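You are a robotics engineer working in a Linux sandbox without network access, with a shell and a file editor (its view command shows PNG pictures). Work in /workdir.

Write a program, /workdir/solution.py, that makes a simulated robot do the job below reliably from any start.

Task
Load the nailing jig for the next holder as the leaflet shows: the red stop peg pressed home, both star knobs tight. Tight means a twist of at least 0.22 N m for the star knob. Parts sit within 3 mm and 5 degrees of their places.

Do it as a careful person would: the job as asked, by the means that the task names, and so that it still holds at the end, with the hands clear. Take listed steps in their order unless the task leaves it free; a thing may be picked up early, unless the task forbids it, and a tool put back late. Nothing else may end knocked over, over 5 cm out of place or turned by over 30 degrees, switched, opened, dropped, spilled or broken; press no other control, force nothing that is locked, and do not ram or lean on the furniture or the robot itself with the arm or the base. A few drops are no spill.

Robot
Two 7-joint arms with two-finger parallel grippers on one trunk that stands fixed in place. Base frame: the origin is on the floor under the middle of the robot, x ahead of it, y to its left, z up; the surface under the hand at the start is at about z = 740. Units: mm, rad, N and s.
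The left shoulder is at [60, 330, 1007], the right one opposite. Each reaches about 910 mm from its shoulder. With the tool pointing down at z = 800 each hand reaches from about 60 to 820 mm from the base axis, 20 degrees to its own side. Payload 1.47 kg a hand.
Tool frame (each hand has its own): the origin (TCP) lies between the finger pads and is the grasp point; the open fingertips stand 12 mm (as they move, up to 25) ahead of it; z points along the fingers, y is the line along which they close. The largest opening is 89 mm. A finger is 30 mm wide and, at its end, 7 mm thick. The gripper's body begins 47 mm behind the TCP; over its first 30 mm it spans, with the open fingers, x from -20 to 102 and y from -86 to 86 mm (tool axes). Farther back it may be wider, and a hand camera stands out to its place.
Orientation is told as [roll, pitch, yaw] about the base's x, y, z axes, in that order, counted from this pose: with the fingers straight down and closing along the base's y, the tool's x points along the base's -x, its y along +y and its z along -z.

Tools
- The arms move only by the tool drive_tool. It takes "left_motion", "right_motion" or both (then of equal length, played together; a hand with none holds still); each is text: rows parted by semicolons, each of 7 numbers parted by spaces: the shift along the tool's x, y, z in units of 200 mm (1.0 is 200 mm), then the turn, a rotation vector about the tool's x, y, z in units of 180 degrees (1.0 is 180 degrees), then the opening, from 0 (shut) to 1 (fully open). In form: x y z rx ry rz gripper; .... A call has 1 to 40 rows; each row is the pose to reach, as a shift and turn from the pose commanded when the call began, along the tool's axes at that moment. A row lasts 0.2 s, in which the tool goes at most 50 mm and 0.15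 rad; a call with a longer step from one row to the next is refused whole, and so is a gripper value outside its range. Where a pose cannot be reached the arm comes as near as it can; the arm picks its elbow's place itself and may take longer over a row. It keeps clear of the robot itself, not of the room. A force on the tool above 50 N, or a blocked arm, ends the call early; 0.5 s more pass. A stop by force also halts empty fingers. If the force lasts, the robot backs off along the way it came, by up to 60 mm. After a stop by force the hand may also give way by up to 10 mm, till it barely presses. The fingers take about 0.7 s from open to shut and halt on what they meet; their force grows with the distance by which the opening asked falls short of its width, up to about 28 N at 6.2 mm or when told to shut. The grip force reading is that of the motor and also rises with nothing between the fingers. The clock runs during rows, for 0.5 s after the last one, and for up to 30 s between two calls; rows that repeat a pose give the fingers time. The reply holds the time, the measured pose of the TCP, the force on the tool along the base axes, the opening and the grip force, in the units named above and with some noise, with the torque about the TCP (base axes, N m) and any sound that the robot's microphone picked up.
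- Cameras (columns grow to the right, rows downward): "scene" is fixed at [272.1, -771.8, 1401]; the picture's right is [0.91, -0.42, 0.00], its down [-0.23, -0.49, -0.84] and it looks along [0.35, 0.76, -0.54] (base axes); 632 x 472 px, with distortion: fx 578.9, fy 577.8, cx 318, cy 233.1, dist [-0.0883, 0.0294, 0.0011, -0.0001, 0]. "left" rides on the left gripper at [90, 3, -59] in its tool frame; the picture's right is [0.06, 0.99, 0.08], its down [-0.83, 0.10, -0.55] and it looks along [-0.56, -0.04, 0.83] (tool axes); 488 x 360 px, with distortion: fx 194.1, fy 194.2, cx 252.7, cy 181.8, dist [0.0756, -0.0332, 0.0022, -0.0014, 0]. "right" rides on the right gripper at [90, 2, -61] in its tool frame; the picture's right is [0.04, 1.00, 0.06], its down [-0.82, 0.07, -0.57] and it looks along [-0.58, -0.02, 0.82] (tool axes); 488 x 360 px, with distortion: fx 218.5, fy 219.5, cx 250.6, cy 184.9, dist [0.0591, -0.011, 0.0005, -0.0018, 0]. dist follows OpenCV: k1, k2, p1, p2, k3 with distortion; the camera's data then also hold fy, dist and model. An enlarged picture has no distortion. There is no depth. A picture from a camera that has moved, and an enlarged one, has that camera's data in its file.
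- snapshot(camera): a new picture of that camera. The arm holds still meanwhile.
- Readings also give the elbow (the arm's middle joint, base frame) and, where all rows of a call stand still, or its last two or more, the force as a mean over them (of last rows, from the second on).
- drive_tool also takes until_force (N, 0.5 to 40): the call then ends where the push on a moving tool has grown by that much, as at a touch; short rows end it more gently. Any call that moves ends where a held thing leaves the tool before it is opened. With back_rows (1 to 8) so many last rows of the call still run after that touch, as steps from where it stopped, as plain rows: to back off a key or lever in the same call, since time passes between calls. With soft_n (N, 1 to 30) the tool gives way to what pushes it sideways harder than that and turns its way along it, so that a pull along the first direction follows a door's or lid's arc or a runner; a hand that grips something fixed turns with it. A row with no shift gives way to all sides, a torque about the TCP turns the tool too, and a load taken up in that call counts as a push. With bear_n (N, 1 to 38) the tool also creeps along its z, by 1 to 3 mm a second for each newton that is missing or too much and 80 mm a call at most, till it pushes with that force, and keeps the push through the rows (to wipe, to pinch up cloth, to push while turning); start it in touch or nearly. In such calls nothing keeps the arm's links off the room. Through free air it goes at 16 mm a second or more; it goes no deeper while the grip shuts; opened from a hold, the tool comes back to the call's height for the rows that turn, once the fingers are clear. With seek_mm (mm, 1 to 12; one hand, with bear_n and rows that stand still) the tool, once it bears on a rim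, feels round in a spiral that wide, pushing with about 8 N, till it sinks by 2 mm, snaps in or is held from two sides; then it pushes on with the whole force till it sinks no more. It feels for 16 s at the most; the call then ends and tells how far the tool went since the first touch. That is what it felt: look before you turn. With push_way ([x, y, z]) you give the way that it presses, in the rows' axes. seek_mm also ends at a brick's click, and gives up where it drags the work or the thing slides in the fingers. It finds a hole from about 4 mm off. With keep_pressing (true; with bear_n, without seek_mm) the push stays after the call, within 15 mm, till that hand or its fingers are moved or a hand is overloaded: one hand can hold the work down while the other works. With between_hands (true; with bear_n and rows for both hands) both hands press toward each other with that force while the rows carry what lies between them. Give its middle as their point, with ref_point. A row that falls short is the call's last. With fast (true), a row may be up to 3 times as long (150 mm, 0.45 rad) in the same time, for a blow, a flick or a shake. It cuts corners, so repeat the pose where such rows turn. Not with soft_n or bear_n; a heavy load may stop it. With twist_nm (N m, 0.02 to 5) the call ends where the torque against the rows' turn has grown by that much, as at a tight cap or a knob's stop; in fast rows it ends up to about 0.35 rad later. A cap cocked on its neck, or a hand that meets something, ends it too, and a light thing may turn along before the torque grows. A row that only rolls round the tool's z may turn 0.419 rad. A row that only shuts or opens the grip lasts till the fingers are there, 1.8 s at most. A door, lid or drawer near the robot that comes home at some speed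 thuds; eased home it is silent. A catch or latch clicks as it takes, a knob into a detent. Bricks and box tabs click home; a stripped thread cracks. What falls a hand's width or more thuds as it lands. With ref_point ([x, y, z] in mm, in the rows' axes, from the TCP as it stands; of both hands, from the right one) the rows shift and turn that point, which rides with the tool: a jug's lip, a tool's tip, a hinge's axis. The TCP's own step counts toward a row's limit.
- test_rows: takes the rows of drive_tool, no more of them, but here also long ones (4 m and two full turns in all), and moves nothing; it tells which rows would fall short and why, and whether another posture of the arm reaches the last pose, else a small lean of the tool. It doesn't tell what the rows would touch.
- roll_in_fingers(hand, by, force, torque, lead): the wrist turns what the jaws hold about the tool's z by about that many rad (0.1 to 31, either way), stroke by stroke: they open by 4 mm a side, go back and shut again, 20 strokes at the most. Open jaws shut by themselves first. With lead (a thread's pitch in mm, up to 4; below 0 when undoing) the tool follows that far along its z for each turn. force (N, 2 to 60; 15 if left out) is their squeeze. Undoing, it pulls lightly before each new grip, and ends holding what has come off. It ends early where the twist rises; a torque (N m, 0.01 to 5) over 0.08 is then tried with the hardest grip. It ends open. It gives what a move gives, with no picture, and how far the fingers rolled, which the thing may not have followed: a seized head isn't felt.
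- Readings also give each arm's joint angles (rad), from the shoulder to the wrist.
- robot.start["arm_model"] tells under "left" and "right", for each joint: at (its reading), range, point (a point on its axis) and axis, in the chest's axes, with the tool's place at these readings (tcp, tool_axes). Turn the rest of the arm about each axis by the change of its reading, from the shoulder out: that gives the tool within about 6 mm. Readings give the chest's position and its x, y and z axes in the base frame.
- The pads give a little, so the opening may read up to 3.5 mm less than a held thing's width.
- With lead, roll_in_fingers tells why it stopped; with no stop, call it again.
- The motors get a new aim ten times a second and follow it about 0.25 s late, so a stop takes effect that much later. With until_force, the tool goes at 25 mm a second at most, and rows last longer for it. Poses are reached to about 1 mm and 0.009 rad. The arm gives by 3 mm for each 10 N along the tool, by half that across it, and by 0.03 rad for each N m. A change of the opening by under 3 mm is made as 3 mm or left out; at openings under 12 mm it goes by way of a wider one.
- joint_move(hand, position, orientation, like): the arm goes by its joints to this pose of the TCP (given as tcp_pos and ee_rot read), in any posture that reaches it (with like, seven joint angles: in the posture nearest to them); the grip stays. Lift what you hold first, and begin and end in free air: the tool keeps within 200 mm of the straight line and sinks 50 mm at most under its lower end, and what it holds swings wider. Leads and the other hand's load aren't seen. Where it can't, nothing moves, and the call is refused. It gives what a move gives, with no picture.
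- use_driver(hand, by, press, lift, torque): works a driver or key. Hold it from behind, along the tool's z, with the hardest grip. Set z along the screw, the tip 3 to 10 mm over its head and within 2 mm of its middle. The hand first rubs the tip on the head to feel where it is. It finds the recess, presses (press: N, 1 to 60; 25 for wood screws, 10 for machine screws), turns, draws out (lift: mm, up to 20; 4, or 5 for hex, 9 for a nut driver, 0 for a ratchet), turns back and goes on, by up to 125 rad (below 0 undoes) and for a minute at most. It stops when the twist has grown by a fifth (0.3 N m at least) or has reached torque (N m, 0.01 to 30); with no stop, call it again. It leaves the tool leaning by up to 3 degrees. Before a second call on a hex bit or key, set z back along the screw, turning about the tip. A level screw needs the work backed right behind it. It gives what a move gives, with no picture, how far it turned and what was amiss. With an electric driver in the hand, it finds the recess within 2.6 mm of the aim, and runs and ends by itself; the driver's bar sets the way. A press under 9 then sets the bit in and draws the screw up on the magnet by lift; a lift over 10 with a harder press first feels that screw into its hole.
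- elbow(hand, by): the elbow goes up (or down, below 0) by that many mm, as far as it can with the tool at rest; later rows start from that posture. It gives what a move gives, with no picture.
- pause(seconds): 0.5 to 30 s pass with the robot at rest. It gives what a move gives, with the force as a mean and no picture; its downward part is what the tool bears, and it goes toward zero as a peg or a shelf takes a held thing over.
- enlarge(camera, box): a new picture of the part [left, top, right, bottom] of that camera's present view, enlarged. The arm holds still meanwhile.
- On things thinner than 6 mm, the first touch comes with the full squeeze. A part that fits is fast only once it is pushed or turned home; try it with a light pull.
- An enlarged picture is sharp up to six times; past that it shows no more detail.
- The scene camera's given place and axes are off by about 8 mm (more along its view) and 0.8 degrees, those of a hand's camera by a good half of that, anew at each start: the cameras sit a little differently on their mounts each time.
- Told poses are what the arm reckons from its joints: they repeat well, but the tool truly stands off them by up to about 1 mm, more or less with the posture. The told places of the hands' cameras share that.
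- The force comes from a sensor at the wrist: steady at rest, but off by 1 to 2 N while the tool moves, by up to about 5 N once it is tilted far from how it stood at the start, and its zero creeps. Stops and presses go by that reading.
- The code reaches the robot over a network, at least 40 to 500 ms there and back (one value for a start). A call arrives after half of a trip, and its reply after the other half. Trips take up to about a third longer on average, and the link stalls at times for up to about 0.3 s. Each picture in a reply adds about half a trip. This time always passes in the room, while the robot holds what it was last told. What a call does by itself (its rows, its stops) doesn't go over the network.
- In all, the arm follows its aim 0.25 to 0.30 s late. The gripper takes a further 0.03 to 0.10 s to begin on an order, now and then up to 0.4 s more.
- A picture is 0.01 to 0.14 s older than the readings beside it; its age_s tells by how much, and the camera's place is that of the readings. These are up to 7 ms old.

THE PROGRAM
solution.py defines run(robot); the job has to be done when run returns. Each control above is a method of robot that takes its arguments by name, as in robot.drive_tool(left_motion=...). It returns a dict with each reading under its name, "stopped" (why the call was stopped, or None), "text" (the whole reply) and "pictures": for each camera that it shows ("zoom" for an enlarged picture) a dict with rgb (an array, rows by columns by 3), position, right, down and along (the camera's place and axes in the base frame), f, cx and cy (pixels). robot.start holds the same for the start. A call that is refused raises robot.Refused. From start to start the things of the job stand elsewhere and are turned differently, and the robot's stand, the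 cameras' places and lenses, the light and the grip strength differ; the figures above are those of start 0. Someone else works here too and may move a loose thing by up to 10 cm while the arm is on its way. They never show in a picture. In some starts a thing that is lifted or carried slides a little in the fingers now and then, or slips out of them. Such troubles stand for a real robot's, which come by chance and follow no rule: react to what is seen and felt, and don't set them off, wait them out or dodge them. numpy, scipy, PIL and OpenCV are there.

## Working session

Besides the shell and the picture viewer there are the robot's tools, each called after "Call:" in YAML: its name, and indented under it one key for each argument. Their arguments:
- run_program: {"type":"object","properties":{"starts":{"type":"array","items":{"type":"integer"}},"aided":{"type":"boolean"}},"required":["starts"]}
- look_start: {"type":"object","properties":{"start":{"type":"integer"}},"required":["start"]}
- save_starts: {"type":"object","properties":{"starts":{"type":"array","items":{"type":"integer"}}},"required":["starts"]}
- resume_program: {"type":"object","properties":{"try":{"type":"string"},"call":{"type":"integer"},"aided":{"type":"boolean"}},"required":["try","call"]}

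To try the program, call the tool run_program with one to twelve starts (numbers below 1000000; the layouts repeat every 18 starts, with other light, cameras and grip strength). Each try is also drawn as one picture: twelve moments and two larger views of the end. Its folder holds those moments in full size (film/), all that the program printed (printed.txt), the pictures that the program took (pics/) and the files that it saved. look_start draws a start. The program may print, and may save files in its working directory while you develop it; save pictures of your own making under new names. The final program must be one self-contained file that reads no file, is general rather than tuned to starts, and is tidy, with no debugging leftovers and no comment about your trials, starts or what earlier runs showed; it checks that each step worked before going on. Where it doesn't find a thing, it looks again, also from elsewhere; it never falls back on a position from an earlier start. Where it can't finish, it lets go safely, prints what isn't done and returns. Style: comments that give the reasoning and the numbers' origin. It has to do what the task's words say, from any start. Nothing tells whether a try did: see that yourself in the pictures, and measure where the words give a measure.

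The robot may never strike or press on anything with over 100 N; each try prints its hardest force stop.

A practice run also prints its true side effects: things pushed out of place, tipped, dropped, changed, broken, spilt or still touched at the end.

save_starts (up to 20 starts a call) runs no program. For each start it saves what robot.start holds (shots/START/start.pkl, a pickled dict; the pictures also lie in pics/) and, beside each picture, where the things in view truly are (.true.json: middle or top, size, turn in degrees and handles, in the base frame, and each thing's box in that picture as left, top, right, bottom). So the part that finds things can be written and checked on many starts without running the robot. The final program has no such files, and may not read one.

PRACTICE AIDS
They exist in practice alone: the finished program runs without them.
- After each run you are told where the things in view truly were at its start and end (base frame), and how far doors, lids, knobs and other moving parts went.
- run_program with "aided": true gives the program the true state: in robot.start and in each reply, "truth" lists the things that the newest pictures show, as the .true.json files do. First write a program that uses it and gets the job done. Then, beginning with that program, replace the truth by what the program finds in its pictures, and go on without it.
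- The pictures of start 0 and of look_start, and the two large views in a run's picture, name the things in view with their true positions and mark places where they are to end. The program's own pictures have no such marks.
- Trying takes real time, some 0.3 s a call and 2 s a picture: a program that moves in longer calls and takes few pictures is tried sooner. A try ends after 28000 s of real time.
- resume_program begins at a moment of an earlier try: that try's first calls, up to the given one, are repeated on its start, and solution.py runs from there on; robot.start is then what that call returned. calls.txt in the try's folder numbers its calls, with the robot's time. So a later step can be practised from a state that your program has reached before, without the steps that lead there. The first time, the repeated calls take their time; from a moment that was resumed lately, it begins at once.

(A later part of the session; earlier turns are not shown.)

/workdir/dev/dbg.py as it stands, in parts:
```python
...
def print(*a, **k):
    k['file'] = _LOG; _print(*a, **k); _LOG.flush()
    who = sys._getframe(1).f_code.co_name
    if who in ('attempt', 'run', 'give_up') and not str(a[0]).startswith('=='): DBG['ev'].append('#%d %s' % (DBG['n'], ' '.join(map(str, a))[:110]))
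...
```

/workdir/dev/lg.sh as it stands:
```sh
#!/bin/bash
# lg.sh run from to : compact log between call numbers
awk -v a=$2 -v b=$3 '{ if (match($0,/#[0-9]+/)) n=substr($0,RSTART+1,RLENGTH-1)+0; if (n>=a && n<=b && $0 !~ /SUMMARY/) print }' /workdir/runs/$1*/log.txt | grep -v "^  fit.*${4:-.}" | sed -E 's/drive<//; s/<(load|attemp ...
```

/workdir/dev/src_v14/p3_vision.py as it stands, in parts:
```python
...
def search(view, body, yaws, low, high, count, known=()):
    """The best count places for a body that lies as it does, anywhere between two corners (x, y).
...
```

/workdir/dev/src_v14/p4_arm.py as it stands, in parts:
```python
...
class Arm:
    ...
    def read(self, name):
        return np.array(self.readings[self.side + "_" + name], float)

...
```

View /workdir/dev/a.png

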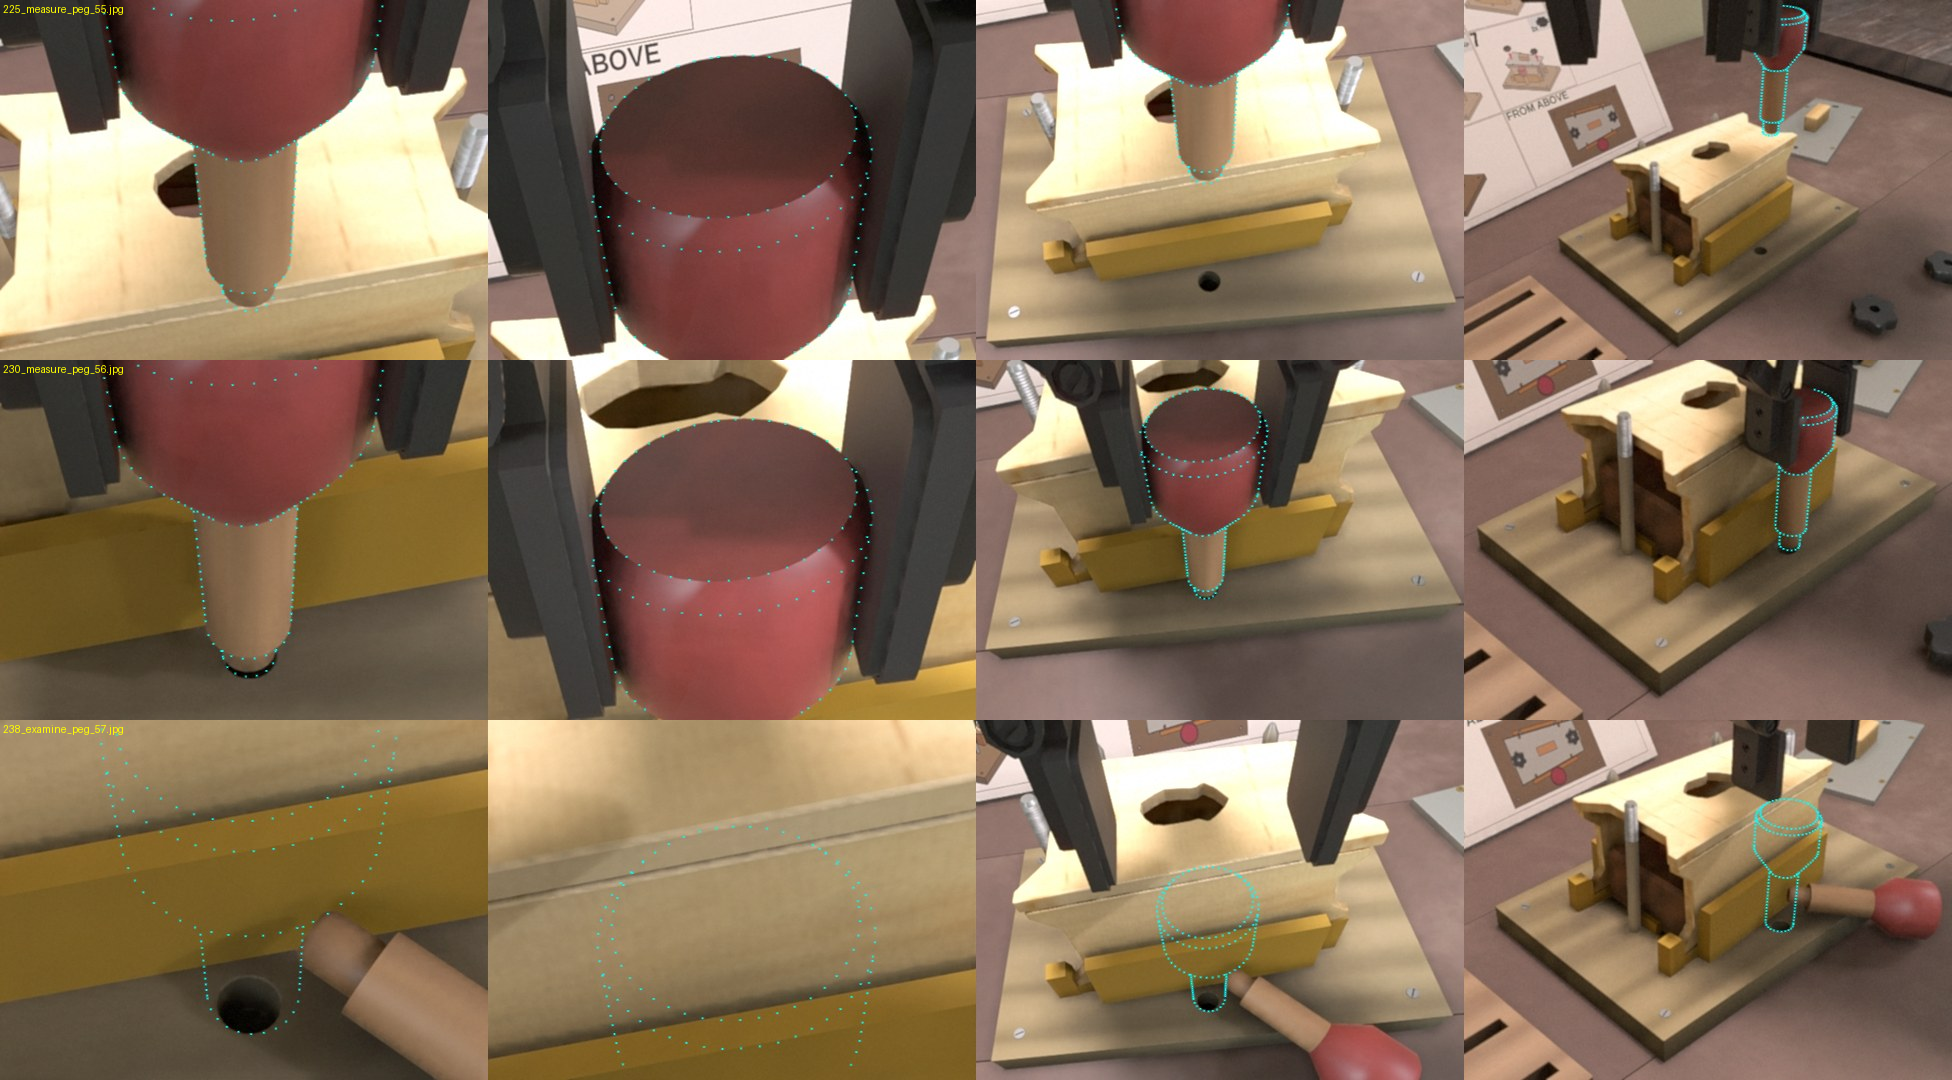

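```bash
cd /workdir/dev; python - <<'E'
import glob,re,numpy as np
rows=[]
def pos(s,k=0): return np.array([float(x) for x in re.findall(r'\[([^\]]*)\]',s)[k].split()])
for f in sorted(glob.glob('/workdir/runs/0[4-6]*/log.txt')):
    L=open(f).read().split('\n')
    ex=[l for l in L if 'EXAMINE' in l and 'stop peg' in l and 'None' not in l]
    pr=[l for l in L if re.search(r'#\d+ t\d+ . \S*press',l)]
    if len(ex)<2 or not pr: continue
    h=float(re.search(r'\[([^\]]*)\]',ex[0]).group(1).split(',')[2])
    seq=[(pos(l)[2],pos(l,1)[2],'snap' in l) for l in pr if re.search(r' (drive<)?press<',l)]
    t=[pos(l)[2] for l in pr if 'rest_force' in l]
    if not t: continue
    rows.append((h,f.split('/')[3],' '.join('%.1f:%.0f%s'%(h+z-t[0],F,'*' if s else '') for z,F,s in seq[:9])))
for r in sorted(rows): print('%.1f'%r[0],r[1],r[2])
E
W=200 ./lg.sh 066_start167 280 313
```

```text
3.5 047_start117 3.4:4 3.0:8 -0.1:8* -0.1:13 -0.1:19 -0.1:22 -0.2:27
3.7 049_start139 3.7:4 3.4:9 0.1:9* -0.2:14 -0.2:18 -0.2:22 -0.2:26
3.7 066_start157 3.6:4 3.4:9 -0.2:9* -0.3:14 -0.3:18 -0.3:23 -0.3:26
3.8 048_start123 3.8:4 3.6:9 -0.0:9* -0.1:13 -0.1:17 -0.1:22 -0.1:25 -0.1:30
3.8 049_start138 3.6:5 3.4:9 -0.1:9* -0.2:14 -0.1:18 -0.2:23 -0.2:26
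3.9 047_start106 3.8:4 3.8:9 0.8:9* -0.3:13 -0.2:16 -0.3:21 -0.3:24 -0.3:29
4.0 047_start116 4.0:4 3.8:9 0.5:8* -0.2:14 -0.2:17 -0.2:22 -0.2:25 -0.3:30
4.0 047_start113 3.9:4 3.9:8 1.1:9* -0.1:13 -0.1:16 -0.1:21 -0.1:25 0.0:29
4.2 048_start127 4.2:4 4.1:8 1.8:9 -0.1:11* -0.1:16 -0.1:20 -0.2:25
4.4 049_start130 4.2:4 3.6:8 0.8:9* -0.2:11 -0.3:17 -0.3:20 -0.3:26
4.6 047_start108 4.5:5 4.4:9 3.3:12 -0.7:12* -0.7:15 -0.4:20 -0.4:24 -0.5:29
4.6 066_start159 4.9:4 4.6:8 3.8:12 0.0:11* -0.1:16 0.0:20 0.0:25 0.0:29
4.7 049_start132 4.9:4 4.6:9 3.5:12 0.0:12* 0.0:16 0.0:21 0.0:25 0.0:29
4.7 048_start124 4.8:4 4.7:9 3.9:12 -0.4:11* -0.4:15 -0.5:20 -0.5:23 -0.4:28
4.8 049_start140 4.8:4 4.7:9 3.8:11 -0.3:11* -0.3:15 -0.2:20 -0.3:23 -0.3:28
4.8 066_start154 4.7:4 4.5:8 1.8:9 0.2:12* 0.2:17 0.2:20 0.2:26
4.8 049_start135 4.9:4 4.7:9 3.6:11 -0.5:11* -0.5:17 -0.5:22 -0.3:25
4.8 047_start112 5.3:4 5.1:8 4.2:11 0.3:11* 0.3:16 0.3:21 0.3:24 0.3:28
4.9 048_start118 4.6:4 4.9:9 3.5:13 -0.3:12* -0.2:16 -0.2:21 -0.2:25 -0.2:30
4.9 048_start119 4.8:4 4.8:8 3.6:12 -0.1:11* -0.5:14 -0.5:20 -0.5:24 -0.5:29
4.9 048_start122 4.9:5 4.7:9 4.0:12 -0.3:11* -0.3:15 -0.3:21 -0.3:24 -0.3:29
5.0 047_start110 5.0:4 4.8:9 4.0:12 -0.1:11* -0.2:15 -0.0:20 -0.0:24 -0.0:29
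5.0 047_start107 5.0:6 4.7:9 4.1:12 0.9:13* -0.3:15 -0.3:20 -0.3:24 -0.4:29
5.0 048_start125 5.3:4 5.2:9 4.4:12 3.7:15 0.0:1*
5.1 066_start158 5.1:4 5.0:8 4.1:11 0.1:11* 0.1:15 0.0:20 0.0:24 0.0:29
5.2 066_start165 5.1:5 5.0:9 4.0:13 3.3:16 -0.2:16* -0.2:20 -0.2:25 -0.2:30
5.2 049_start137 5.2:3 4.9:8 4.2:12 -0.0:11* -0.0:15 -0.0:20 -0.0:24 -0.0:29
5.2 047_start114 5.3:4 5.0:9 4.4:12 -0.1:0*
5.3 066_start155 5.1:4 5.1:8 4.5:12 0.1:11* 0.1:15 0.1:19 0.1:24 0.1:27
5.3 048_start129 5.3:4 5.2:9 4.5:13 3.8:16 -0.3:15* -0.3:20 -0.1:25 -0.1:28
5.3 066_start156 5.3:5 5.2:8 4.5:12 3.7:16 -0.2:16* -0.2:19 -0.2:25 -0.2:29
5.3 048_start121 5.3:4 5.0:8 4.3:12 3.6:15 -0.3:15* -0.3:19 -0.2:24 -0.2:28
5.3 049_start141 5.4:4 5.1:9 4.7:12 3.7:15 -0.3:14* -0.2:19 -0.2:23 -0.2:27
5.4 048_start120 5.6:4 5.5:9 4.6:12 3.6:15 -0.3:15* -0.3:20 -0.2:25 -0.1:29
5.4 049_start131 5.4:5 5.2:9 4.4:12 3.8:15 -0.1:15* -0.1:19 0.0:25 -0.2:27
5.5 066_start162 5.2:4 5.0:8 4.4:12 3.5:15 -0.2:0*
5.7 047_start109 5.4:4 5.4:9 4.5:12 3.9:16 0.0:14* 0.0:20 0.0:23 0.0:28
5.7 066_start163 5.6:6 5.8:10 4.8:12 4.3:16 3.5:20 -0.0:1*
5.7 049_start134 5.6:4 5.6:9 4.7:12 3.6:16 -0.4:14* -0.4:20 -0.4:23 -0.4:28
5.7 066_start164 5.9:5 5.8:9 4.8:13 4.4:16 3.6:20 -0.2:18* -0.2:24 -0.2:27
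6.0 047_start115 6.0:4 5.3:8 4.6:11 3.7:14 -0.4:14* -0.4:17 -0.4:22 -0.3:27
6.2 066_start167 6.0:4 5.7:8 5.0:11 4.5:15 4.0:18 -0.2:17* -0.1:22 -0.1:25 -0.2:30
6.4 048_start128 6.0:4 5.3:7 4.6:11 3.7:14 -0.5:13* -0.5:18 -0.5:22 -0.5:27
6.5 066_start160 6.4:4 5.6:7 5.3:10 4.6:14 4.1:17 -0.1:16* -0.2:21 -0.1:25 -0.2:29
6.8 049_start136 6.8:4 5.7:8 5.2:11 4.5:14 4.0:18 -0.3:17* -0.3:21 -0.3:27
7.8 048_start126 7.9:4 5.6:7 5.3:10 4.6:13 3.9:16 3.1:20 -0.4:20* -0.4:25 -0.4:29
8.1 047_start111 7.7:5 5.3:7 5.2:11 4.5:14 3.8:17 3.1:22 -0.5:21* -0.6:26
8.6 051_start153 8.6:6 5.5:6 5.3:10 4.4:14 4.0:17 3.3:21 -0.3:20* -0.3:26
9.4 049_start133 9.3:3 8.2:6 5.3:7 5.0:10 4.0:13 3.9:17 3.4:20 -0.4:1*
 see #282 measure peg 0.73 at [603.8 -17.7 774.9] yaw 177.0 moved [0.11 -0.04 -0.01] [-0.02 -0.07 0.03] 
 GAUGE #282 measure peg l 0.73 jig [-0.49 0.32 0.65] [0.08 0.05 0.01] body [603.8 -17.7 774.9]
 #283 t490 l go<lower [585.7 -27.1 844.1] yaw -153.8 tilt 59.2 F [0.1 0.4 0.3] op 37.7 uf8 
 #284 t493 l feel<lower [585.6 -28. 833.2] yaw -153.2 tilt 59.4 F [0.4 -0.9 -3.3] op 37.7 uf8 r12 TOUCH
 #285 t494 l open_to<release [585.6 -26.7 835.3] yaw -153.9 tilt 59.2 F [0.1 0.5 0.] op 54.1 
 #286 t496 l go<release [554.7 -43.1 855.3] yaw -153.9 tilt 59.2 F [0. 0.2 0.] op 54.1 
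 see #290 examine peg 0.71 at [603.8 -18.1 763.7] yaw 177.2 moved [0.29 -1.2 0.63] [-0.45 0.06 0.29] 
 GAUGE #290 examine peg l 0.71 jig [-0.45 0.31 0.67] [0.09 0. -0.03] body [603.9 -18.1 763.6]
 EXAMINE #290 stop peg (array([0.15, 0.09, 6.19]), '0.3')
== step 6 press the stop peg home call #290 cpu 133
 #291 t501 l go<travel<park [555. -42.9 900.] yaw -153.9 tilt 59.1 F [0. 0.6 0.2] op 54.1 
 #292 t504 l swing<travel<park<visit [449.5 250.3 1070.] yaw -44.9 tilt 28.1 F [0.5 0.3 0.4] op 54.1 
 #293 t510 r swing<travel<visit<press [604.1 -17.7 897.2] yaw -18.0 tilt 0.2 F [0.7 0.6 -0.2] op 54.1 
 #294 t511 r open_to<press [604.3 -17.9 897.2] yaw -18.0 tilt 0.2 F [0.7 0.4 -0.2] op 0.0 
 #295 t513 r go<press [603.8 -17.9 876.] yaw -18.0 tilt 0.2 F [0.7 0.8 0.] op 0.0 uf3 
 #296 t515 r feel<press [604.7 -17.6 868.4] yaw -18.0 tilt 0.2 F [1. 0.8 0.7] op 0.0 uf3 r8 TOUCH
 #297 t516 r rest_force<press [604.6 -17.6 868.5] yaw -18.0 tilt 0.2 F [0.6 0.7 0.1] op 0.0 
 #298 t517 r press [604.5 -17.8 868.3] yaw -18.0 tilt 0.1 F [1.2 0.7 3.7] op 0.0 
 #299 t519 r press [605.4 -16.6 868.] yaw -18.0 tilt 0.3 F [0. 0.9 8.2] op 0.0 
 #300 t520 r press [604.9 -16.8 867.3] yaw -18.0 tilt 0.4 F [0.2 0.8 11.2] op 0.0 
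 #301 t521 r press [605.2 -16.4 866.8] yaw -18.0 tilt 0.6 F [-0.1 1.2 14.8] op 0.0 
 #302 t522 r press [604.9 -17. 866.3] yaw -18.0 tilt 0.7 F [-0.5 1. 18.4] op 0.0 
 #303 t524 r press [604. -18.1 862.1] yaw -18.0 tilt 0.9 F [-0.3 1.2 16.8] op 0.0 heard: snap
 #304 t525 r press [604.7 -17.3 862.2] yaw -18.0 tilt 0.8 F [-2.1 0.2 22.2] op 0.0 
 #305 t526 r press [604.4 -17.3 862.2] yaw -18.0 tilt 1.1 F [-1.7 0.5 25.1] op 0.0 
 #306 t527 r press [604.4 -17.2 862.1] yaw -18.0 tilt 1.3 F [-2.2 0.4 29.8] op 0.0 
 #307 t530 r go<press [603.8 -17.5 868.1] yaw -18.0 tilt 0.2 F [1. 0.6 0.] op 0.0 
 #308 t530 r go<press [603.5 -18.2 901.9] yaw -18.0 tilt 0.2 F [0.5 0.5 -0.4] op 0.0 
 #309 t532 r open_to<press [604.1 -18. 902.7] yaw -18.1 tilt 0.3 F [0.9 0.9 -0.2] op 60.1 
 see #313 examine peg 0.64 at [602.7 -18.4 756.5] yaw -93.2 moved [0.28 -0.24 -6.39] [-0.5 -0.04 89.28] 
 GAUGE #313 examine peg r 0.64 jig [0.31 -0.56 -0.26] [-0.07 0.03 -0.11] body [602.7 -18.4 756.4]
 EXAMINE #313 stop peg (array([-0.13, -0.16, -0.32]), '0.5')
== step 7 seat the nail guide call #313 cpu 136
```

```bash
cd /workdir/dev; cat dbg.py; cat ed.py; cat t_under.py; for r in 163 164 160 162 159 155; do ls ../runs/066_start$r | grep ck | tr '\n' ' '; cut -c1-300 ../runs/066_start$r/printed.txt; done
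```

```text
# ================= development only =================
import pickle, time, os, sys, traceback, json
from PIL import Image
np.set_printoptions(precision=2, suppress=True, linewidth=200)
DBG = dict(n=0, k=0, rgbs=[], truth=None, last=None, ev=[])
_print = print
_LOG = open('log.txt', 'w')
def print(*a, **k):
    k['file'] = _LOG; _print(*a, **k); _LOG.flush()
    who = sys._getframe(1).f_code.co_name
    if who in ('attempt', 'run', 'give_up') and not str(a[0]).startswith('=='): DBG['ev'].append('#%d %s' % (DBG['n'], ' '.join(map(str, a))[:110]))
_call = Arm.call
def _dcall(self, name, **kw):
    DBG['n'] += 1
    try: r = _call(self, name, **kw)
    except Exception as e:
        if isinstance(e, Trouble): DBG['ev'].append('#%d SLIP at %s' % (DBG['n'], self.tool[:3, 3].round()))
        print('   #%d RAISED' % DBG['n'], name, kw.get('position'), self.tool[:3, 3], e); raise
    if r.get('truth'): DBG['truth'] = r['truth']
    if name not in ('enlarge', 'snapshot'):
        ex = [l for l in r['text'].split('\n') if not l.startswith(('left_', 'right_', 'chest', 'time', 'left joints', 'right joints', 'truth'))]
        f = sys._getframe(1); who = []
        while f and len(who) < 4:
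            who.append(f.f_code.co_name); f = f.f_back
        T = self.tool
        if 'leant' in r['text']: DBG['ev'].append('#%d LEANT' % DBG['n'])
        if 'left the tool' in r['text']: DBG['ev'].append('#%d SLIP at %s' % (DBG['n'], T[:3, 3].round()))
        print('   #%d t%.0f %s %s' % (DBG['n'], r['time'], self.side[0], '<'.join(who)), T[:3, 3].round(1), 'yaw %.1f tilt %.1f' % (yaw_of(T @ DOWN), tilt_of(T)), 'F', self.read('ft_force'), 'M', self.read('moment'), 'op', self.opening, 'gf', float(self.read('gripper_force')),
              {k: v for k, v in kw.items() if not k.endswith('motion') and k not in ('hand', 'position', 'orientation', 'like')} or '', ' | '.join(ex).replace('the force on the tool changed by as much as was asked; the commanded pose now lies on the row\'s line, as far along as the tool got', 'TOUCH'))
    return r
Arm.call = _dcall
def _kind(b):
    return next((k for k, s in SHAPES.items() if s is b.shape), 'fingers')
def _draw(views, bodies, others, tag):
    ims = []
    for v in views[:4]:
        im = np.ascontiguousarray((255 * (v.rgb / 255) ** .8).astype(np.uint8))
        for b in bodies:
            for p in v.visible(b, [*bodies, *others], 2.5)[2]:
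                cv2.circle(im, (int(p[0] * 16), int(p[1] * 16)), 7, (0, 255, 255), -1, cv2.LINE_AA, 4)
        ims.append(im[::-1, ::-1])
    DBG['k'] += 1
    os.makedirs('ov', exist_ok=True)
    name = 'ov/%03d_%s.jpg' % (DBG['n'], tag)
    Image.fromarray(np.concatenate(ims, 1)).save(name, quality=88)
    return name
def _world(b):
    return (b.arm.tool @ b.pose) if b.arm else b.pose
_choose = choose
def choose(views, body, poses, uncertain, others=(), *a, **k):
    p0 = body.pose
    who = sys._getframe(1).f_code.co_name
    if who == 'gauge':
        who = DBG['who']
        if body.kind == 'jig':
            s = _choose(views, body, poses, uncertain, others, *a, **k)
            print('  fit #%d gauge jig %.2f' % (DBG['n'], s), 'at', body.pose[:3, 3].round(1), 'yaw %.2f' % yaw_of(body.pose))
            return s
    if who not in ('find_resting', 'find_racked', 'calibrate', 'scour', 'find_block') and CFG.get('dump', 1):
        os.makedirs('dump', exist_ok=True); DBG['rgbs'] = [id(v.rgb) for v in views]
        _P(open('dump/%03d_%s_%s.pkl' % (DBG['n'], who, _kind(body)), 'wb')).dump(dict(views=views, body=body, poses=poses, uncertain=uncertain, others=list(others), a=a, k=k))
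    s = _choose(views, body, poses, uncertain, others, *a, **k)
    if who not in ('find_resting', '<listcomp>') and not (who in ('find_racked', 'scour') and s < .3):
        d = six_of(inv(p0) @ body.pose); W = _world(body)
        print('  see #%d %s %s %.2f' % (DBG['n'], who, _kind(body), s), 'at', W[:3, 3].round(1), 'yaw %.1f' % yaw_of(W), 'moved', d[:3], np.degrees(d[3:]), _draw(views, [body], others, '%s_%s_%d' % (who, _kind(body), DBG['k'])))
        DBG.setdefault('log', []).append((DBG['n'], who, _kind(body), s))
    return s
_fit = fit
def fit(views, free, others=(), *a, **k):
    p0 = {b: b.pose for b in free}
    r = _fit(views, free, others, *a, **k)
    who = sys._getframe(1).f_code.co_name
    if who not in ('choose', 'gauge'):
        for b in free:
            d = six_of(inv(p0[b]) @ b.pose); W = _world(b)
            print('  fit #%d %s %s %.2f' % (DBG['n'], who, _kind(b), support(views[:3], b, [*free, *others])), 'at', W[:3, 3].round(1), 'yaw %.2f s %.4f' % (yaw_of(W), b.scale), 'moved', d[:3], np.degrees(d[3:]))
        if who != 'gauge': _draw(views, list(free), others, '%s_fit' % who)
    return r

class _P(pickle.Pickler):
    def persistent_id(self, o):
        if isinstance(o, Shape):
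            for k, s in SHAPES.items():
                if s is o: return 'S:' + k
        if o is DBG['robot']: return 'robot'
        if isinstance(o, type) and o.__name__ in ('Job', 'Arm', 'Body', 'Shape', 'Part', 'View', 'Bench', 'Grip', 'Way'): return 'C:' + o.__name__
        if isinstance(o, np.ndarray) and o.ndim == 3 and o.shape[0] >= 360 and o.shape[2] == 3:
            if o.dtype != np.uint8: return 'none'
            return ('png', cv2.imencode('.jpg', o, [cv2.IMWRITE_JPEG_QUALITY, 99, cv2.IMWRITE_JPEG_SAMPLING_FACTOR, cv2.IMWRITE_JPEG_SAMPLING_FACTOR_444])[1].tobytes()) if id(o) in DBG['rgbs'] else ('zeros', o.shape)
class _U(pickle.Unpickler):
    def persistent_load(self, p):
        if p == 'none': return None
        if isinstance(p, tuple): return np.zeros(p[1], np.uint8) if p[0] == 'zeros' else cv2.imdecode(np.frombuffer(p[1], np.uint8), 1)
        return DBG['robot'] if p == 'robot' else SHAPES[p[2:]] if p[0] == 'S' else globals()[p[2:]]
_attempt = Job.attempt
class _Stop(Exception): pass
_NAMES = ['find the jig', 'seat the core', 'seat the far side slat', 'seat the near side slat', 'seat the face slat', 'seat the stop peg', 'press the stop peg home', 'seat the nail guide', 'align the face slat under the guide', 'seat the left knob', 'tighten the left knob', 'seat the right knob', 'tighten the right knob', 'try the left knob again', 'try the right knob again']
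def _dattempt(self, name, step):
    if name in _NAMES:
        k = _NAMES.index(name)
        print('== step', k, name, 'call #%d' % DBG['n'], 'cpu %.0f' % time.process_time())
        DBG['rgbs'] = []
        try: _P(open('ck%d_%d.pkl' % (k, DBG['n']), 'wb')).dump((k, DBG['n'], self))
        except Exception as e: print('no checkpoint', e)
        if k >= CFG.get('until', 99): raise _Stop
        DBG['step'] = k
    return _attempt(self, name, step)
Job.attempt = _dattempt
_gauge = Job.gauge
def _dgauge(self, arm, body, *a):
    DBG['who'] = sys._getframe(1).f_code.co_name
    s = _gauge(self, arm, body, *a); d = six_of(inv(self.anchor) @ self.jig.pose)
    print('  GAUGE #%d %s %s %s %.2f jig' % (DBG['n'], DBG['who'], _kind(body), arm.side[0], s), d[:3], np.degrees(d[3:]), 'body', _world(body)[:3, 3].round(1))
    if DBG['who'] == 'align':
        o = inv(self.seat(FACE)) @ body.pose
        DBG['ev'].append('ALIGN %.2f %s yaw %.1f' % (s, o[:3, 3].round(1), yaw_of(o)))
    return s
_nudge = Job.nudge
def _dnudge(self, arm, x):
    r = _nudge(self, arm, x); DBG['ev'].append('nudge %s' % r); return r
Job.nudge = _dnudge
Job.gauge = _dgauge
_examine = Job.examine
def _dexamine(self, arm, part):
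    r = _examine(self, arm, part)
    print('  EXAMINE #%d' % DBG['n'], part.name, r and (r[0], '%.1f' % r[1]))
    DBG.setdefault('ex', []).append('%s %.2f/' % (part.name[:6], DBG['log'][-1][3]) + ('%.1f/%.1f' % (np.linalg.norm(r[0]), r[1]) if r else 'NONE'))
    return r
Job.examine = _dexamine
def _logway(name):
    f = getattr(Ways, name)
    def g(self, *a):
        t = time.process_time(); r = f(self, *a); w = r if name == 'placing' else r[1]
        if sys._getframe(1).f_code.co_name in ('fetch', 'load', 'clear_jig') or name in ('straight', 'roundabout'):
            print('  WAY', name, w and (w.arm.side, 'cost %.1f' % w.grip.cost, 'w %.1f op %.1f' % (w.grip.width, w.opening), 'tips', apply(w.grip.tool, [0, 0, tip_ahead(w.grip.width)]).round(1), 'tilt %.0f yaw %.0f' % (tilt_of(w.pose @ w.grip.tool), yaw_of(w.pose @ w.grip.tool @ DOWN))), 'cpu %.1f' % (time.process_time() - t))
        return r
    setattr(Ways, name, g)
for _n in ('straight', 'roundabout', 'placing', 'passing'): _logway(_n)
_relief = relief
def relief(views, heights):
    os.makedirs('dump', exist_ok=True); DBG['rgbs'] = [id(v.rgb) for v in views]
    L = sys._getframe(1).f_locals
    _P(open('dump/%03d_relief_%s.pkl' % (DBG['n'], L['kind']), 'wb')).dump(dict(views=views, heights=heights, job=L['self'], kind=L['kind']))
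    return _relief(views, heights)
exec(CFG.get('extra', ''))
def run(robot):
    DBG['robot'] = robot
    if CFG.get('resume'):
        first, DBG['n'], job = _U(open(CFG['resume'], 'rb')).load()
        job.left.readings.update(robot.start); job.__dict__.setdefault('anchor', job.jig and job.jig.pose)
    else:
        job = Job(robot)
    DBG['job'] = job
    try: (globals().get('_instead') or Job.run)(job)
    except _Stop: pass
    except Exception:
        DBG['ev'].append('CRASH ' + traceback.format_exc()[-200:]); print('==', traceback.format_exc())
    try: _P(open('ckE_%d.pkl' % DBG['n'], 'wb')).dump((99, DBG['n'], job))
    except Exception as e: print('no checkpoint', e)
    _print('steps', 15 - len(list(job.steps())), 'calls', DBG['n'], 'cpu %.0f' % time.process_time(), '|', ' | '.join(DBG['ev']))
    print('== SUMMARY steps', 15 - len(list(job.steps())), ' | '.join(DBG['ev']), '||', '; '.join(DBG.get('ex', [])))
def sub(f,a,b,n=1):
    f='/workdir/dev/'+({'1':'src/p1_geo.py','2':'src/p2_shapes.py','3':'src/p3_vision.py','4':'src/p4_arm.py','5':'src/p5_plan.py','6':'src/p6_bench.py','7':'src/p7_job.py'}.get(str(f),f))
    s=open(f).read(); assert s.count(a)>=1,(f,a); assert n==0 or s.count(a)==1,('many',f,a); open(f,'w').write(s.replace(a,b))
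import glob,os,sys
os.makedirs('/tmp/w',exist_ok=True); os.chdir('/tmp/w')
CFG={}
exec(''.join(open(f).read() for f in sorted(glob.glob('/workdir/dev/src/p*.py')))+open('/workdir/dev/dbg.py').read())
DBG['robot']=None; choose=_choose; fit=_fit; print=_print
for f in sorted(glob.glob('/workdir/runs/04[789]*/dump/*examine_guide*')):
    d=_U(open(f,'rb')).load()
    views,guide,others=d['views'],d['body'],d['others']
    for v in views: v.image=cv2.GaussianBlur(np.sqrt(255.0*(v.rgb.astype(np.float32)+4)),(0,0),0.8)
    sg=choose(views,guide,d['poses'],d['uncertain'],others)
    face=[b for b in others if b.kind=='face'][0]; jig=[b for b in others if b.kind=='jig'][0]
    rest=[b for b in others if b is not face]+[guide]
    seat=jig.pose@scaled(PARTS[3].seat,jig.scale); before=six_of(inv(seat)@face.pose)
    n=[len(v.visible(face,rest,1.5)[1]) for v in views]
    s=choose(views,face,[face.pose,seat,*scan(views,face,grid((3.6,3.6,0),1.2),rest)],gliding(face,EZ,2,2),rest)
    o=six_of(inv(seat)@face.pose)
    print(f.split('/')[3],n,'%.2f %.2f'%(sg,s),before[:3].round(1),o[:3].round(1),np.degrees(o[3:]).round(1),flush=True)
ck0_2.pkl ck1_51.pkl ck2_84.pkl ck3_121.pkl ck4_156.pkl ck5_215.pkl ck6_247.pkl ck7_266.pkl ck8_298.pkl ck9_303.pkl ckE_303.pkl steps 9 calls 303 cpu 126 | SHIFT 0.0 | ALIGN 0.67 [-0.3  0.7 -0.3] yaw 0.2
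ck0_2.pkl ck1_51.pkl ck2_83.pkl ck3_119.pkl ck4_153.pkl ck5_208.pkl ck6_239.pkl ck7_260.pkl ck8_292.pkl ck9_297.pkl ckE_297.pkl steps 9 calls 297 cpu 121 | SHIFT 0.0 | ALIGN 0.62 [-0.6  3.1  0.3] yaw -0.2
ck0_2.pkl ck1_51.pkl ck1_67.pkl ck2_138.pkl ck3_174.pkl ck4_208.pkl ck5_269.pkl ck6_301.pkl ck7_323.pkl ck8_355.pkl ck9_360.pkl ckE_360.pkl steps 9 calls 360 cpu 155 | #65 SLIP at [672. -12. 946.] | #65 Could not seat the core: it has slipped out of the fingers. | SHIFT 0.0 | ALIGN 0.66 [-0.2  1.  -0.1] yaw -0.2
ck0_2.pkl ck1_51.pkl ck2_83.pkl ck3_118.pkl ck4_152.pkl ck5_208.pkl ck6_239.pkl ck7_258.pkl ck8_289.pkl ck9_294.pkl ckE_294.pkl steps 9 calls 294 cpu 119 | SHIFT 0.0 | ALIGN 0.66 [0.1 0.1 0.9] yaw 0.1
ck0_2.pkl ck1_51.pkl ck2_83.pkl ck3_118.pkl ck4_153.pkl ck5_211.pkl ck6_242.pkl ck7_263.pkl ck8_308.pkl ck9_313.pkl ckE_313.pkl steps 9 calls 313 cpu 146 | SHIFT 3.5 | now [-1.  -4.6  0.4] | ALIGN 0.38 [-0.5  4.7  0.2] yaw -0.6
ck0_2.pkl ck1_51.pkl ck2_83.pkl ck3_120.pkl ck3_138.pkl ck4_196.pkl ck5_251.pkl ck6_282.pkl ck7_303.pkl ck8_348.pkl ck9_353.pkl ckE_353.pkl steps 9 calls 353 cpu 145 | #136 SLIP at [600. 248. 933.] | #136 Could not seat the near side slat: it has slipped out of the fingers. | SHIFT 2.2 | now [-0.7 -4.9  0.5] | ALIGN 0.49 [-0.7 -0.7  0.6] yaw -0.0
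```

```bash
cd /workdir/dev; sed -n 1,300p src/p3_vision.py
```

```text
# --------------------------------------------------------------------------
# Seeing. Light and colours vary, so things are known by their edges alone.
# --------------------------------------------------------------------------
class Body:
    """A shape at a pose: in the base frame, or in the tool frame of the arm that carries it."""

    def __init__(self, shape, pose, scale=1.0, arm=None):
        self.shape, self.pose, self.scale, self.arm = shape, pose, scale, arm
        self.play = spread(2.5, 2)         # how far off the pose may be when it is next looked at
        self.kind = KINDS.get(shape)
        self.racked = False
        self.stray = False                 # it has fallen or was left lying askew

    def surface(self, spacing):
        return apply(self.pose, self.shape.surface(spacing) * self.scale)

    def matrix(self, view):
        """From the shape's own coordinates to those of the view's camera."""
        if self.arm is view.arm:
            T = inv(view.arm.mount @ view.arm.fix) @ self.pose
        else:
            T = inv(view.camera) @ (view.tools[self.arm] @ self.pose if self.arm else self.pose)
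        return T @ np.diag([self.scale] * 3 + [1.0])


class Outlook:
    """What a hand's camera has before it, with the hands as they stand now."""

    def __init__(self, arm, arms):
        self.arm, self.told = arm, arm.tool @ arm.mount
        self.tools = {other: other.tool for other in arms}
        self.slack = np.eye(4)             # how far the arm truly stood off its told pose
        self.play = spread(0.5, 0.08)      # and how far it may have
        self.f, self.centre = arm.lens["f"], np.array([arm.lens["cx"], arm.lens["cy"]])
        self.size = np.array(arm.lens["rgb"].shape[1::-1])
        self.fingers = Body(finger_shape(arm.opening), np.eye(4), arm=arm)
        self.screens = [Body(hand_shape(other.opening), np.eye(4), arm=other) for other in arms]
        self.screens += [Body(shape, np.eye(4), arm=other) for other in arms if other is not arm
                         for shape in (finger_shape(other.opening), other.camera)]

    @property
    def camera(self):
        return self.told @ self.slack @ self.arm.fix

    def project(self, q):
        return self.centre + self.f * q[..., :2] / np.maximum(q[..., 2:], 1.0)

    def visible(self, body, others, spacing):
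        """The body's edge points that show: in its own frame, the camera's, and the picture's."""
        samples, T = body.shape.samples(spacing), body.matrix(self)
        q = apply(T, samples["point"])
        at = self.project(q)
        along = samples["along"] @ T[:3, :3].T
        along = along[:, :2] - q[:, :2] / np.maximum(q[:, 2:], 1.0) * along[:, 2:]
        shown = np.flatnonzero(
            faces_us(samples, q @ T[:3, :3]) & (q[:, 2] > 20) & (np.linalg.norm(along, axis=1) > 0.25)
            & np.all((at > 4) & (at < self.size - 5), axis=1))
        cover = dict.fromkeys([body, self.fingers, *others, *self.screens])
        faces = np.concatenate([apply(b.matrix(self), b.shape.triangles()) for b in cover])
        shown = shown[~hidden(q[shown], faces)]
        return samples["point"][shown], q[shown], at[shown], unit(along[shown])


class View(Outlook):
    """An enlarged picture; those have no distortion."""

    def __init__(self, arm, arms, picture):
        super().__init__(arm, arms)
        self.told = camera_pose(picture)
        self.f, self.centre = picture["f"], np.array([picture["cx"], picture["cy"]])
        self.lens = np.array([[self.f, 0, self.centre[0]], [0, self.f, self.centre[1]], [0, 0, 1]])
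        self.stand = (arm, *np.round(arm.aim[:3, 3]))    # views from one stand share its slack
        self.rgb = np.asarray(picture["rgb"])
        self.size = np.array(self.rgb.shape[1::-1])
        # The square root evens out contrast and grain between bright and dark parts.
        self.image = cv2.GaussianBlur(np.sqrt(255.0 * (self.rgb.astype(np.float32) + 4)), (0, 0), 0.8)
        self.grain = float(np.median(np.linalg.norm(self.image[2:] - self.image[:-2], axis=2))) / 2

    def without(self, bodies):
        """The image with these bodies and the hands blanked out."""
        mask = np.zeros(self.image.shape[:2], np.uint8)
        for body in (*bodies, self.fingers, *self.screens):
            faces = apply(body.matrix(self), body.shape.triangles())
            for face in self.project(faces[faces[..., 2].min(1) > 10]):
                cv2.fillConvexPoly(mask, np.round(face).astype(np.int32), 1)
        return np.where(mask[..., None], np.float32(np.nan), self.image)

    def top_view(self, image, corner, cell, size):
        """The image as it lies on the x-y plane of the corner's frame, in cells of (x, y) mm."""
        warp = self.lens @ (inv(self.camera) @ corner)[:3, [0, 1, 3]] * (*cell, 1)
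        return cv2.warpPerspective(image, warp, size, borderValue=[np.nan] * 3,
                                   flags=cv2.INTER_LINEAR | cv2.WARP_INVERSE_MAP)

    def edges_near(self, at, along, reach):
        """Colour steps across each edge point, within reach px: their offsets and strengths 0..1."""
        normal = np.c_[-along[:, 1], along[:, 0]]
        offsets = np.arange(-reach - 2.0, reach + 2.5)
        profile = 0.0
        for aside in (-2, 0, 2):
            grid = ((at + aside * along)[:, None] + offsets[:, None] * normal[:, None]).astype(np.float32)
            profile += cv2.remap(self.image, grid, None, cv2.INTER_CUBIC, borderMode=cv2.BORDER_REPLICATE)
        slope = np.linalg.norm(profile[:, 2:] - profile[:, :-2], axis=2) / 6
        before, peak, after = slope[:, :-2], slope[:, 1:-1], slope[:, 2:]
        # A step counts once it stands out from the grain, and in full at some five times that.
        strength = np.clip((peak - 1.2 * self.grain) / (4 * self.grain + 4), 0, 1)
        strength *= (peak > before) & (peak >= after)
        place = offsets[2:-2] + 0.5 * (before - after) / np.minimum(before - 2 * peak + after, -1e-6)
        return normal, place, strength


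def faces_us(samples, rays):
    """An edge shows if one of its faces does; on a rounded surface, if just one does."""
    front = np.einsum("nkj,nj->nk", samples["normals"], rays) < 0
    return np.where(samples["smooth"], front[:, 0] != front[:, 1], front.any(1))


def hidden(points, faces):
    """Which points (camera frame) lie more than 0.8 mm behind one of the triangles."""
    normal = np.cross(faces[:, 1] - faces[:, 0], faces[:, 2] - faces[:, 0])
    faces = faces[(normal * faces[:, 0]).sum(1) < -1e-3]
    if not len(faces) or not len(points):
        return np.zeros(len(points), bool)
    solve = np.linalg.inv(faces.transpose(0, 2, 1)).astype(np.float32)
    a, b, c = (points.astype(np.float32) @ solve[:, i].T for i in range(3))
    behind = a + b + c > 1 + 0.8 / np.linalg.norm(points, axis=1, keepdims=True)
    return ((a >= 0) & (b >= 0) & (c >= 0) & behind).any(1)


def gliding(body, normal, mm, degrees):
    """The spread of a body that may slide on a plane and turn on it: on the table, between pads."""
    across = np.abs(normal @ body.pose[:3, :3]) > 0.7
    return spread(np.where(across, 0.7, mm), np.where(across, degrees, 0.6))


def fit(views, free, others=(), reaches=(3, 2, 1.2, 0.8), calibrate=False, spacing=1.5):
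    """Move the free bodies {body: spread} until their edges lie on those of the pictures.

    Others only hide them. Reaches tell, round by round, how many mm away an edge is looked for.
    The first view's told pose counts as true. With calibrate, the first body's scale and the
    cameras' places on the hands are fitted too, helped by the fingers, whose place is known.
    """
    bodies, arms = list(free), list(dict.fromkeys(view.arm for view in views))
    stands = {}
    for view in views:
        stands.setdefault(view.stand, []).append(view)
    stands = list(stands.values())
    # The camera's mount is told to 5 mm (more along its view) and 0.5 degrees.
    prior = np.concatenate([free[body] for body in bodies]
                           + [stand[0].play * (1.0 if k else 1e-4) for k, stand in enumerate(stands)]
                           + [part * (1.0 if calibrate else 1e-5)
                              for part in [spread([5, 5, 10], 0.5)] * len(arms) + [np.array([0.05])]])
    mounts = 6 * (len(bodies) + len(stands))
    total = np.zeros(len(prior))
    for reach in reaches:
        rows, places, strengths = [], [], []
        for k, stand in enumerate(stands):
            for view in stand:
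                for i, body in enumerate(bodies + [view.fingers] * calibrate):
                    own, q, at, along = view.visible(body, [*bodies, *others], spacing)
                    if len(q) < 4:
                        continue
                    mm = np.median(q[:, 2]) / view.f
                    normal, place, strength = view.edges_near(at, along, int(max(3, reach / mm + 1)))
                    # How far an edge moves across itself, in mm, when its point moves.
                    pull = np.c_[normal, -(normal * q[:, :2]).sum(1) / q[:, 2]] * view.f * mm / q[:, 2:]
                    by_camera = -np.c_[pull, np.cross(q, pull)]
                    J = np.zeros((len(q), len(prior)))
                    J[:, mounts + 6 * arms.index(view.arm):][:, :6] = by_camera
                    if body.arm is not view.arm:
                        J[:, 6 * (len(bodies) + k):][:, :6] = by_camera
                    if i < len(bodies):
                        pull = pull @ body.matrix(view)[:3, :3]
                        J[:, 6 * i:][:, :6] = np.c_[pull / body.scale, np.cross(own, pull)]
                        J[:, -1] = (pull * own).sum(1) * (i == 0)
                    best = np.argsort(-strength * np.exp(-0.5 * (place * mm / reach) ** 2), axis=1)[:, :3]
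                    rows.append(J)
                    places.append(np.take_along_axis(place, best, 1) * mm)
                    strengths.append(np.take_along_axis(strength, best, 1))
        if not rows:
            return
        J, places, strengths = (np.concatenate(v) for v in (rows, places, strengths))
        step, every = np.zeros(len(prior)), np.arange(len(J))
        for width in np.geomspace(reach / 2, reach / 5, 6):
            # Each point takes its likeliest edge; far ones count less as the width shrinks.
            misses = places - (J @ step)[:, None]
            weights = strengths / (1 + (misses / width) ** 2) ** 2
            pick = weights.argmax(1)
            weight = weights[every, pick] * spacing / (15 * width ** 2)   # 15 mm of edge err alike
            step += np.linalg.solve((J.T * weight) @ J + np.diag(prior ** -2.0),
                                    J.T @ (weight * misses[every, pick]) - (total + step) / prior ** 2)
        total += step
        for i, body in enumerate(bodies):
            body.pose = body.pose @ step_of(step[6 * i:])
        for k, stand in enumerate(stands):
            for view in stand:
                view.slack = view.slack @ step_of(step[6 * (len(bodies) + k):])
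        if calibrate:
            bodies[0].scale *= 1 + step[-1]
            for k, arm in enumerate(arms):
                arm.fix = arm.fix @ step_of(step[mounts + 6 * k:])


def support(views, body, others=(), crosswise=False):
    """How well the pictures bear a body out, 0..1: the edge strength found on its edges, less
    what is found beside them, as on any grained surface. With crosswise, only edges count that
    run across most of the others. A short piece of edge proves little, so some mm more count as
    not found."""
    spacing = 1.5
    found, count = 0.0, (60 if crosswise else 20) / spacing
    for view in views:
        _, q, at, along = view.visible(body, others, spacing)
        if len(q):
            near = np.maximum(0.35 * view.f / q[:, 2:], 0.8)
            _, place, strength = view.edges_near(at, along, int(4 * near.max() + 1))
            strength = np.minimum(2 * strength, 1.0)     # a faint edge in the right place counts in full
            on = (strength * (np.abs(place) < near)).max(1)
            beside = (strength * (np.abs(np.abs(place) - 3.5 * near) < near / 2)).max(1)
            counts = ~(crosswise & (np.abs(along @ np.linalg.eigh(along.T @ along)[1][:, 1]) > 0.9))
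            found, count = found + counts @ (on - 0.5 * beside), count + counts.sum()
    return found / count


def edge_field(image):
    """Per pixel a complex number: twice the direction of the colour step, its strength 0..1."""
    gx, gy = (np.nan_to_num(cv2.Sobel(image, -1, *d) / 8) for d in ((1, 0), (0, 1)))
    double = ((gx * gx - gy * gy).sum(2) + 2j * (gx * gy).sum(2)).astype(np.complex64)
    size = np.sqrt(np.abs(double))
    return double / (size * (size + 3.0) + 1e-6)


def agreement(field, heading):
    """Strength times cos^8 of the angle to an edge of this heading (rad), less its mean."""
    size = np.abs(field) + 1e-6
    cosine = (field * np.exp(-2j * np.asarray(heading)).astype(np.complex64)).real / size
    return size * ((0.5 - 0.5 * cosine) ** 4 - 0.27)


def grid(ranges, cell):
    """All shifts along x, y, z within +- ranges, about cell mm apart."""
    axes = [np.linspace(-r, r, 2 * int(round(r / c)) + 1) for r, c in zip(ranges, np.ones(3) * cell)]
    poses = np.tile(np.eye(4), (np.prod([len(a) for a in axes]), 1, 1))
    poses[:, :3, 3] = np.stack(np.meshgrid(*axes), -1).reshape(-1, 3)
    return poses


def scan(views, body, moves, others=(), cell=1.5, count=3):
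    """The best few of many poses body.pose @ move, by the edges that they meet."""
    scores = np.zeros(len(moves))
    for view in views:
        own, q, _, along = view.visible(body, others, 2.0)
        if len(q) < 4:
            continue
        thin = slice(None, None, len(q) // 150 + 1)
        shrink = min(1.0, np.median(q[:, 2]) / view.f / (0.7 * cell))
        field = edge_field(cv2.resize(view.image, None, fx=shrink, fy=shrink, interpolation=cv2.INTER_AREA))
        T = body.matrix(view) @ np.diag([1 / body.scale] * 3 + [1.0]) @ moves
        q = (own[thin] * body.scale) @ T[:, :3, :3].transpose(0, 2, 1) + T[:, None, :3, 3]
        at = np.floor((view.project(q) + 0.5) * shrink).astype(int)
        inside = np.all((at >= 0) & (at < field.shape[::-1]), axis=2)
        met = field[at[..., 1] * inside, at[..., 0] * inside] * inside
        scores += agreement(met, np.arctan2(along[thin, 1], along[thin, 0])).sum(1) * thin.step
    corners = body.shape.corners() @ moves[:, :3, :3].transpose(0, 2, 1) + moves[:, None, :3, 3]
    found = []
    for _ in range(count):
        best = scores.argmax()
        found.append(body.pose @ moves[best])
        scores[np.abs(corners - corners[best]).max((1, 2)) < 1.7 * cell] = -np.inf
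    return found


def choose(views, body, poses, uncertain, others=(), reaches=(3, 2, 1.2, 0.8)):
    """Fit the body from each of these poses and keep the one borne out best; gives its support.
    The first is the likeliest: another has to be clearly better."""
    results = []
    for pose, move in product(poses, [np.eye(4)] + body.shape.rivals):
        body.pose = pose @ scaled(move, body.scale)
        for view in views:
            view.slack = np.eye(4)
        fit(views, {body: uncertain}, others, reaches)
        results.append((support(views, body, others), body.pose, [view.slack for view in views]))
    best, body.pose, slacks = max(results, key=lambda result: result[0] + 0.03 * (result is results[0]))
    for view, slack in zip(views, slacks):
        view.slack = slack
    return best


def search(view, body, yaws, low, high, count, known=()):
    """The best count places for a body that lies as it does, anywhere between two corners (x, y).

    The edges that it shows from above are slid over top views of the picture, one top view for
    each height, and score where they meet edges of the same direction.
    """
    cell, bins = 2.0, 12                   # about a pixel of a wide view; edge directions
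    rest = body.pose @ np.diag([body.scale] * 3 + [1.0])
    rest[:2, 3] = 0.0
    samples = body.shape.samples(2.0)
    points, along = apply(rest, samples["point"]), unit(samples["along"] @ rest[:3, :3].T)
    eye = np.array([0.0, 0.0, rest[2, 3] + 400.0])
```

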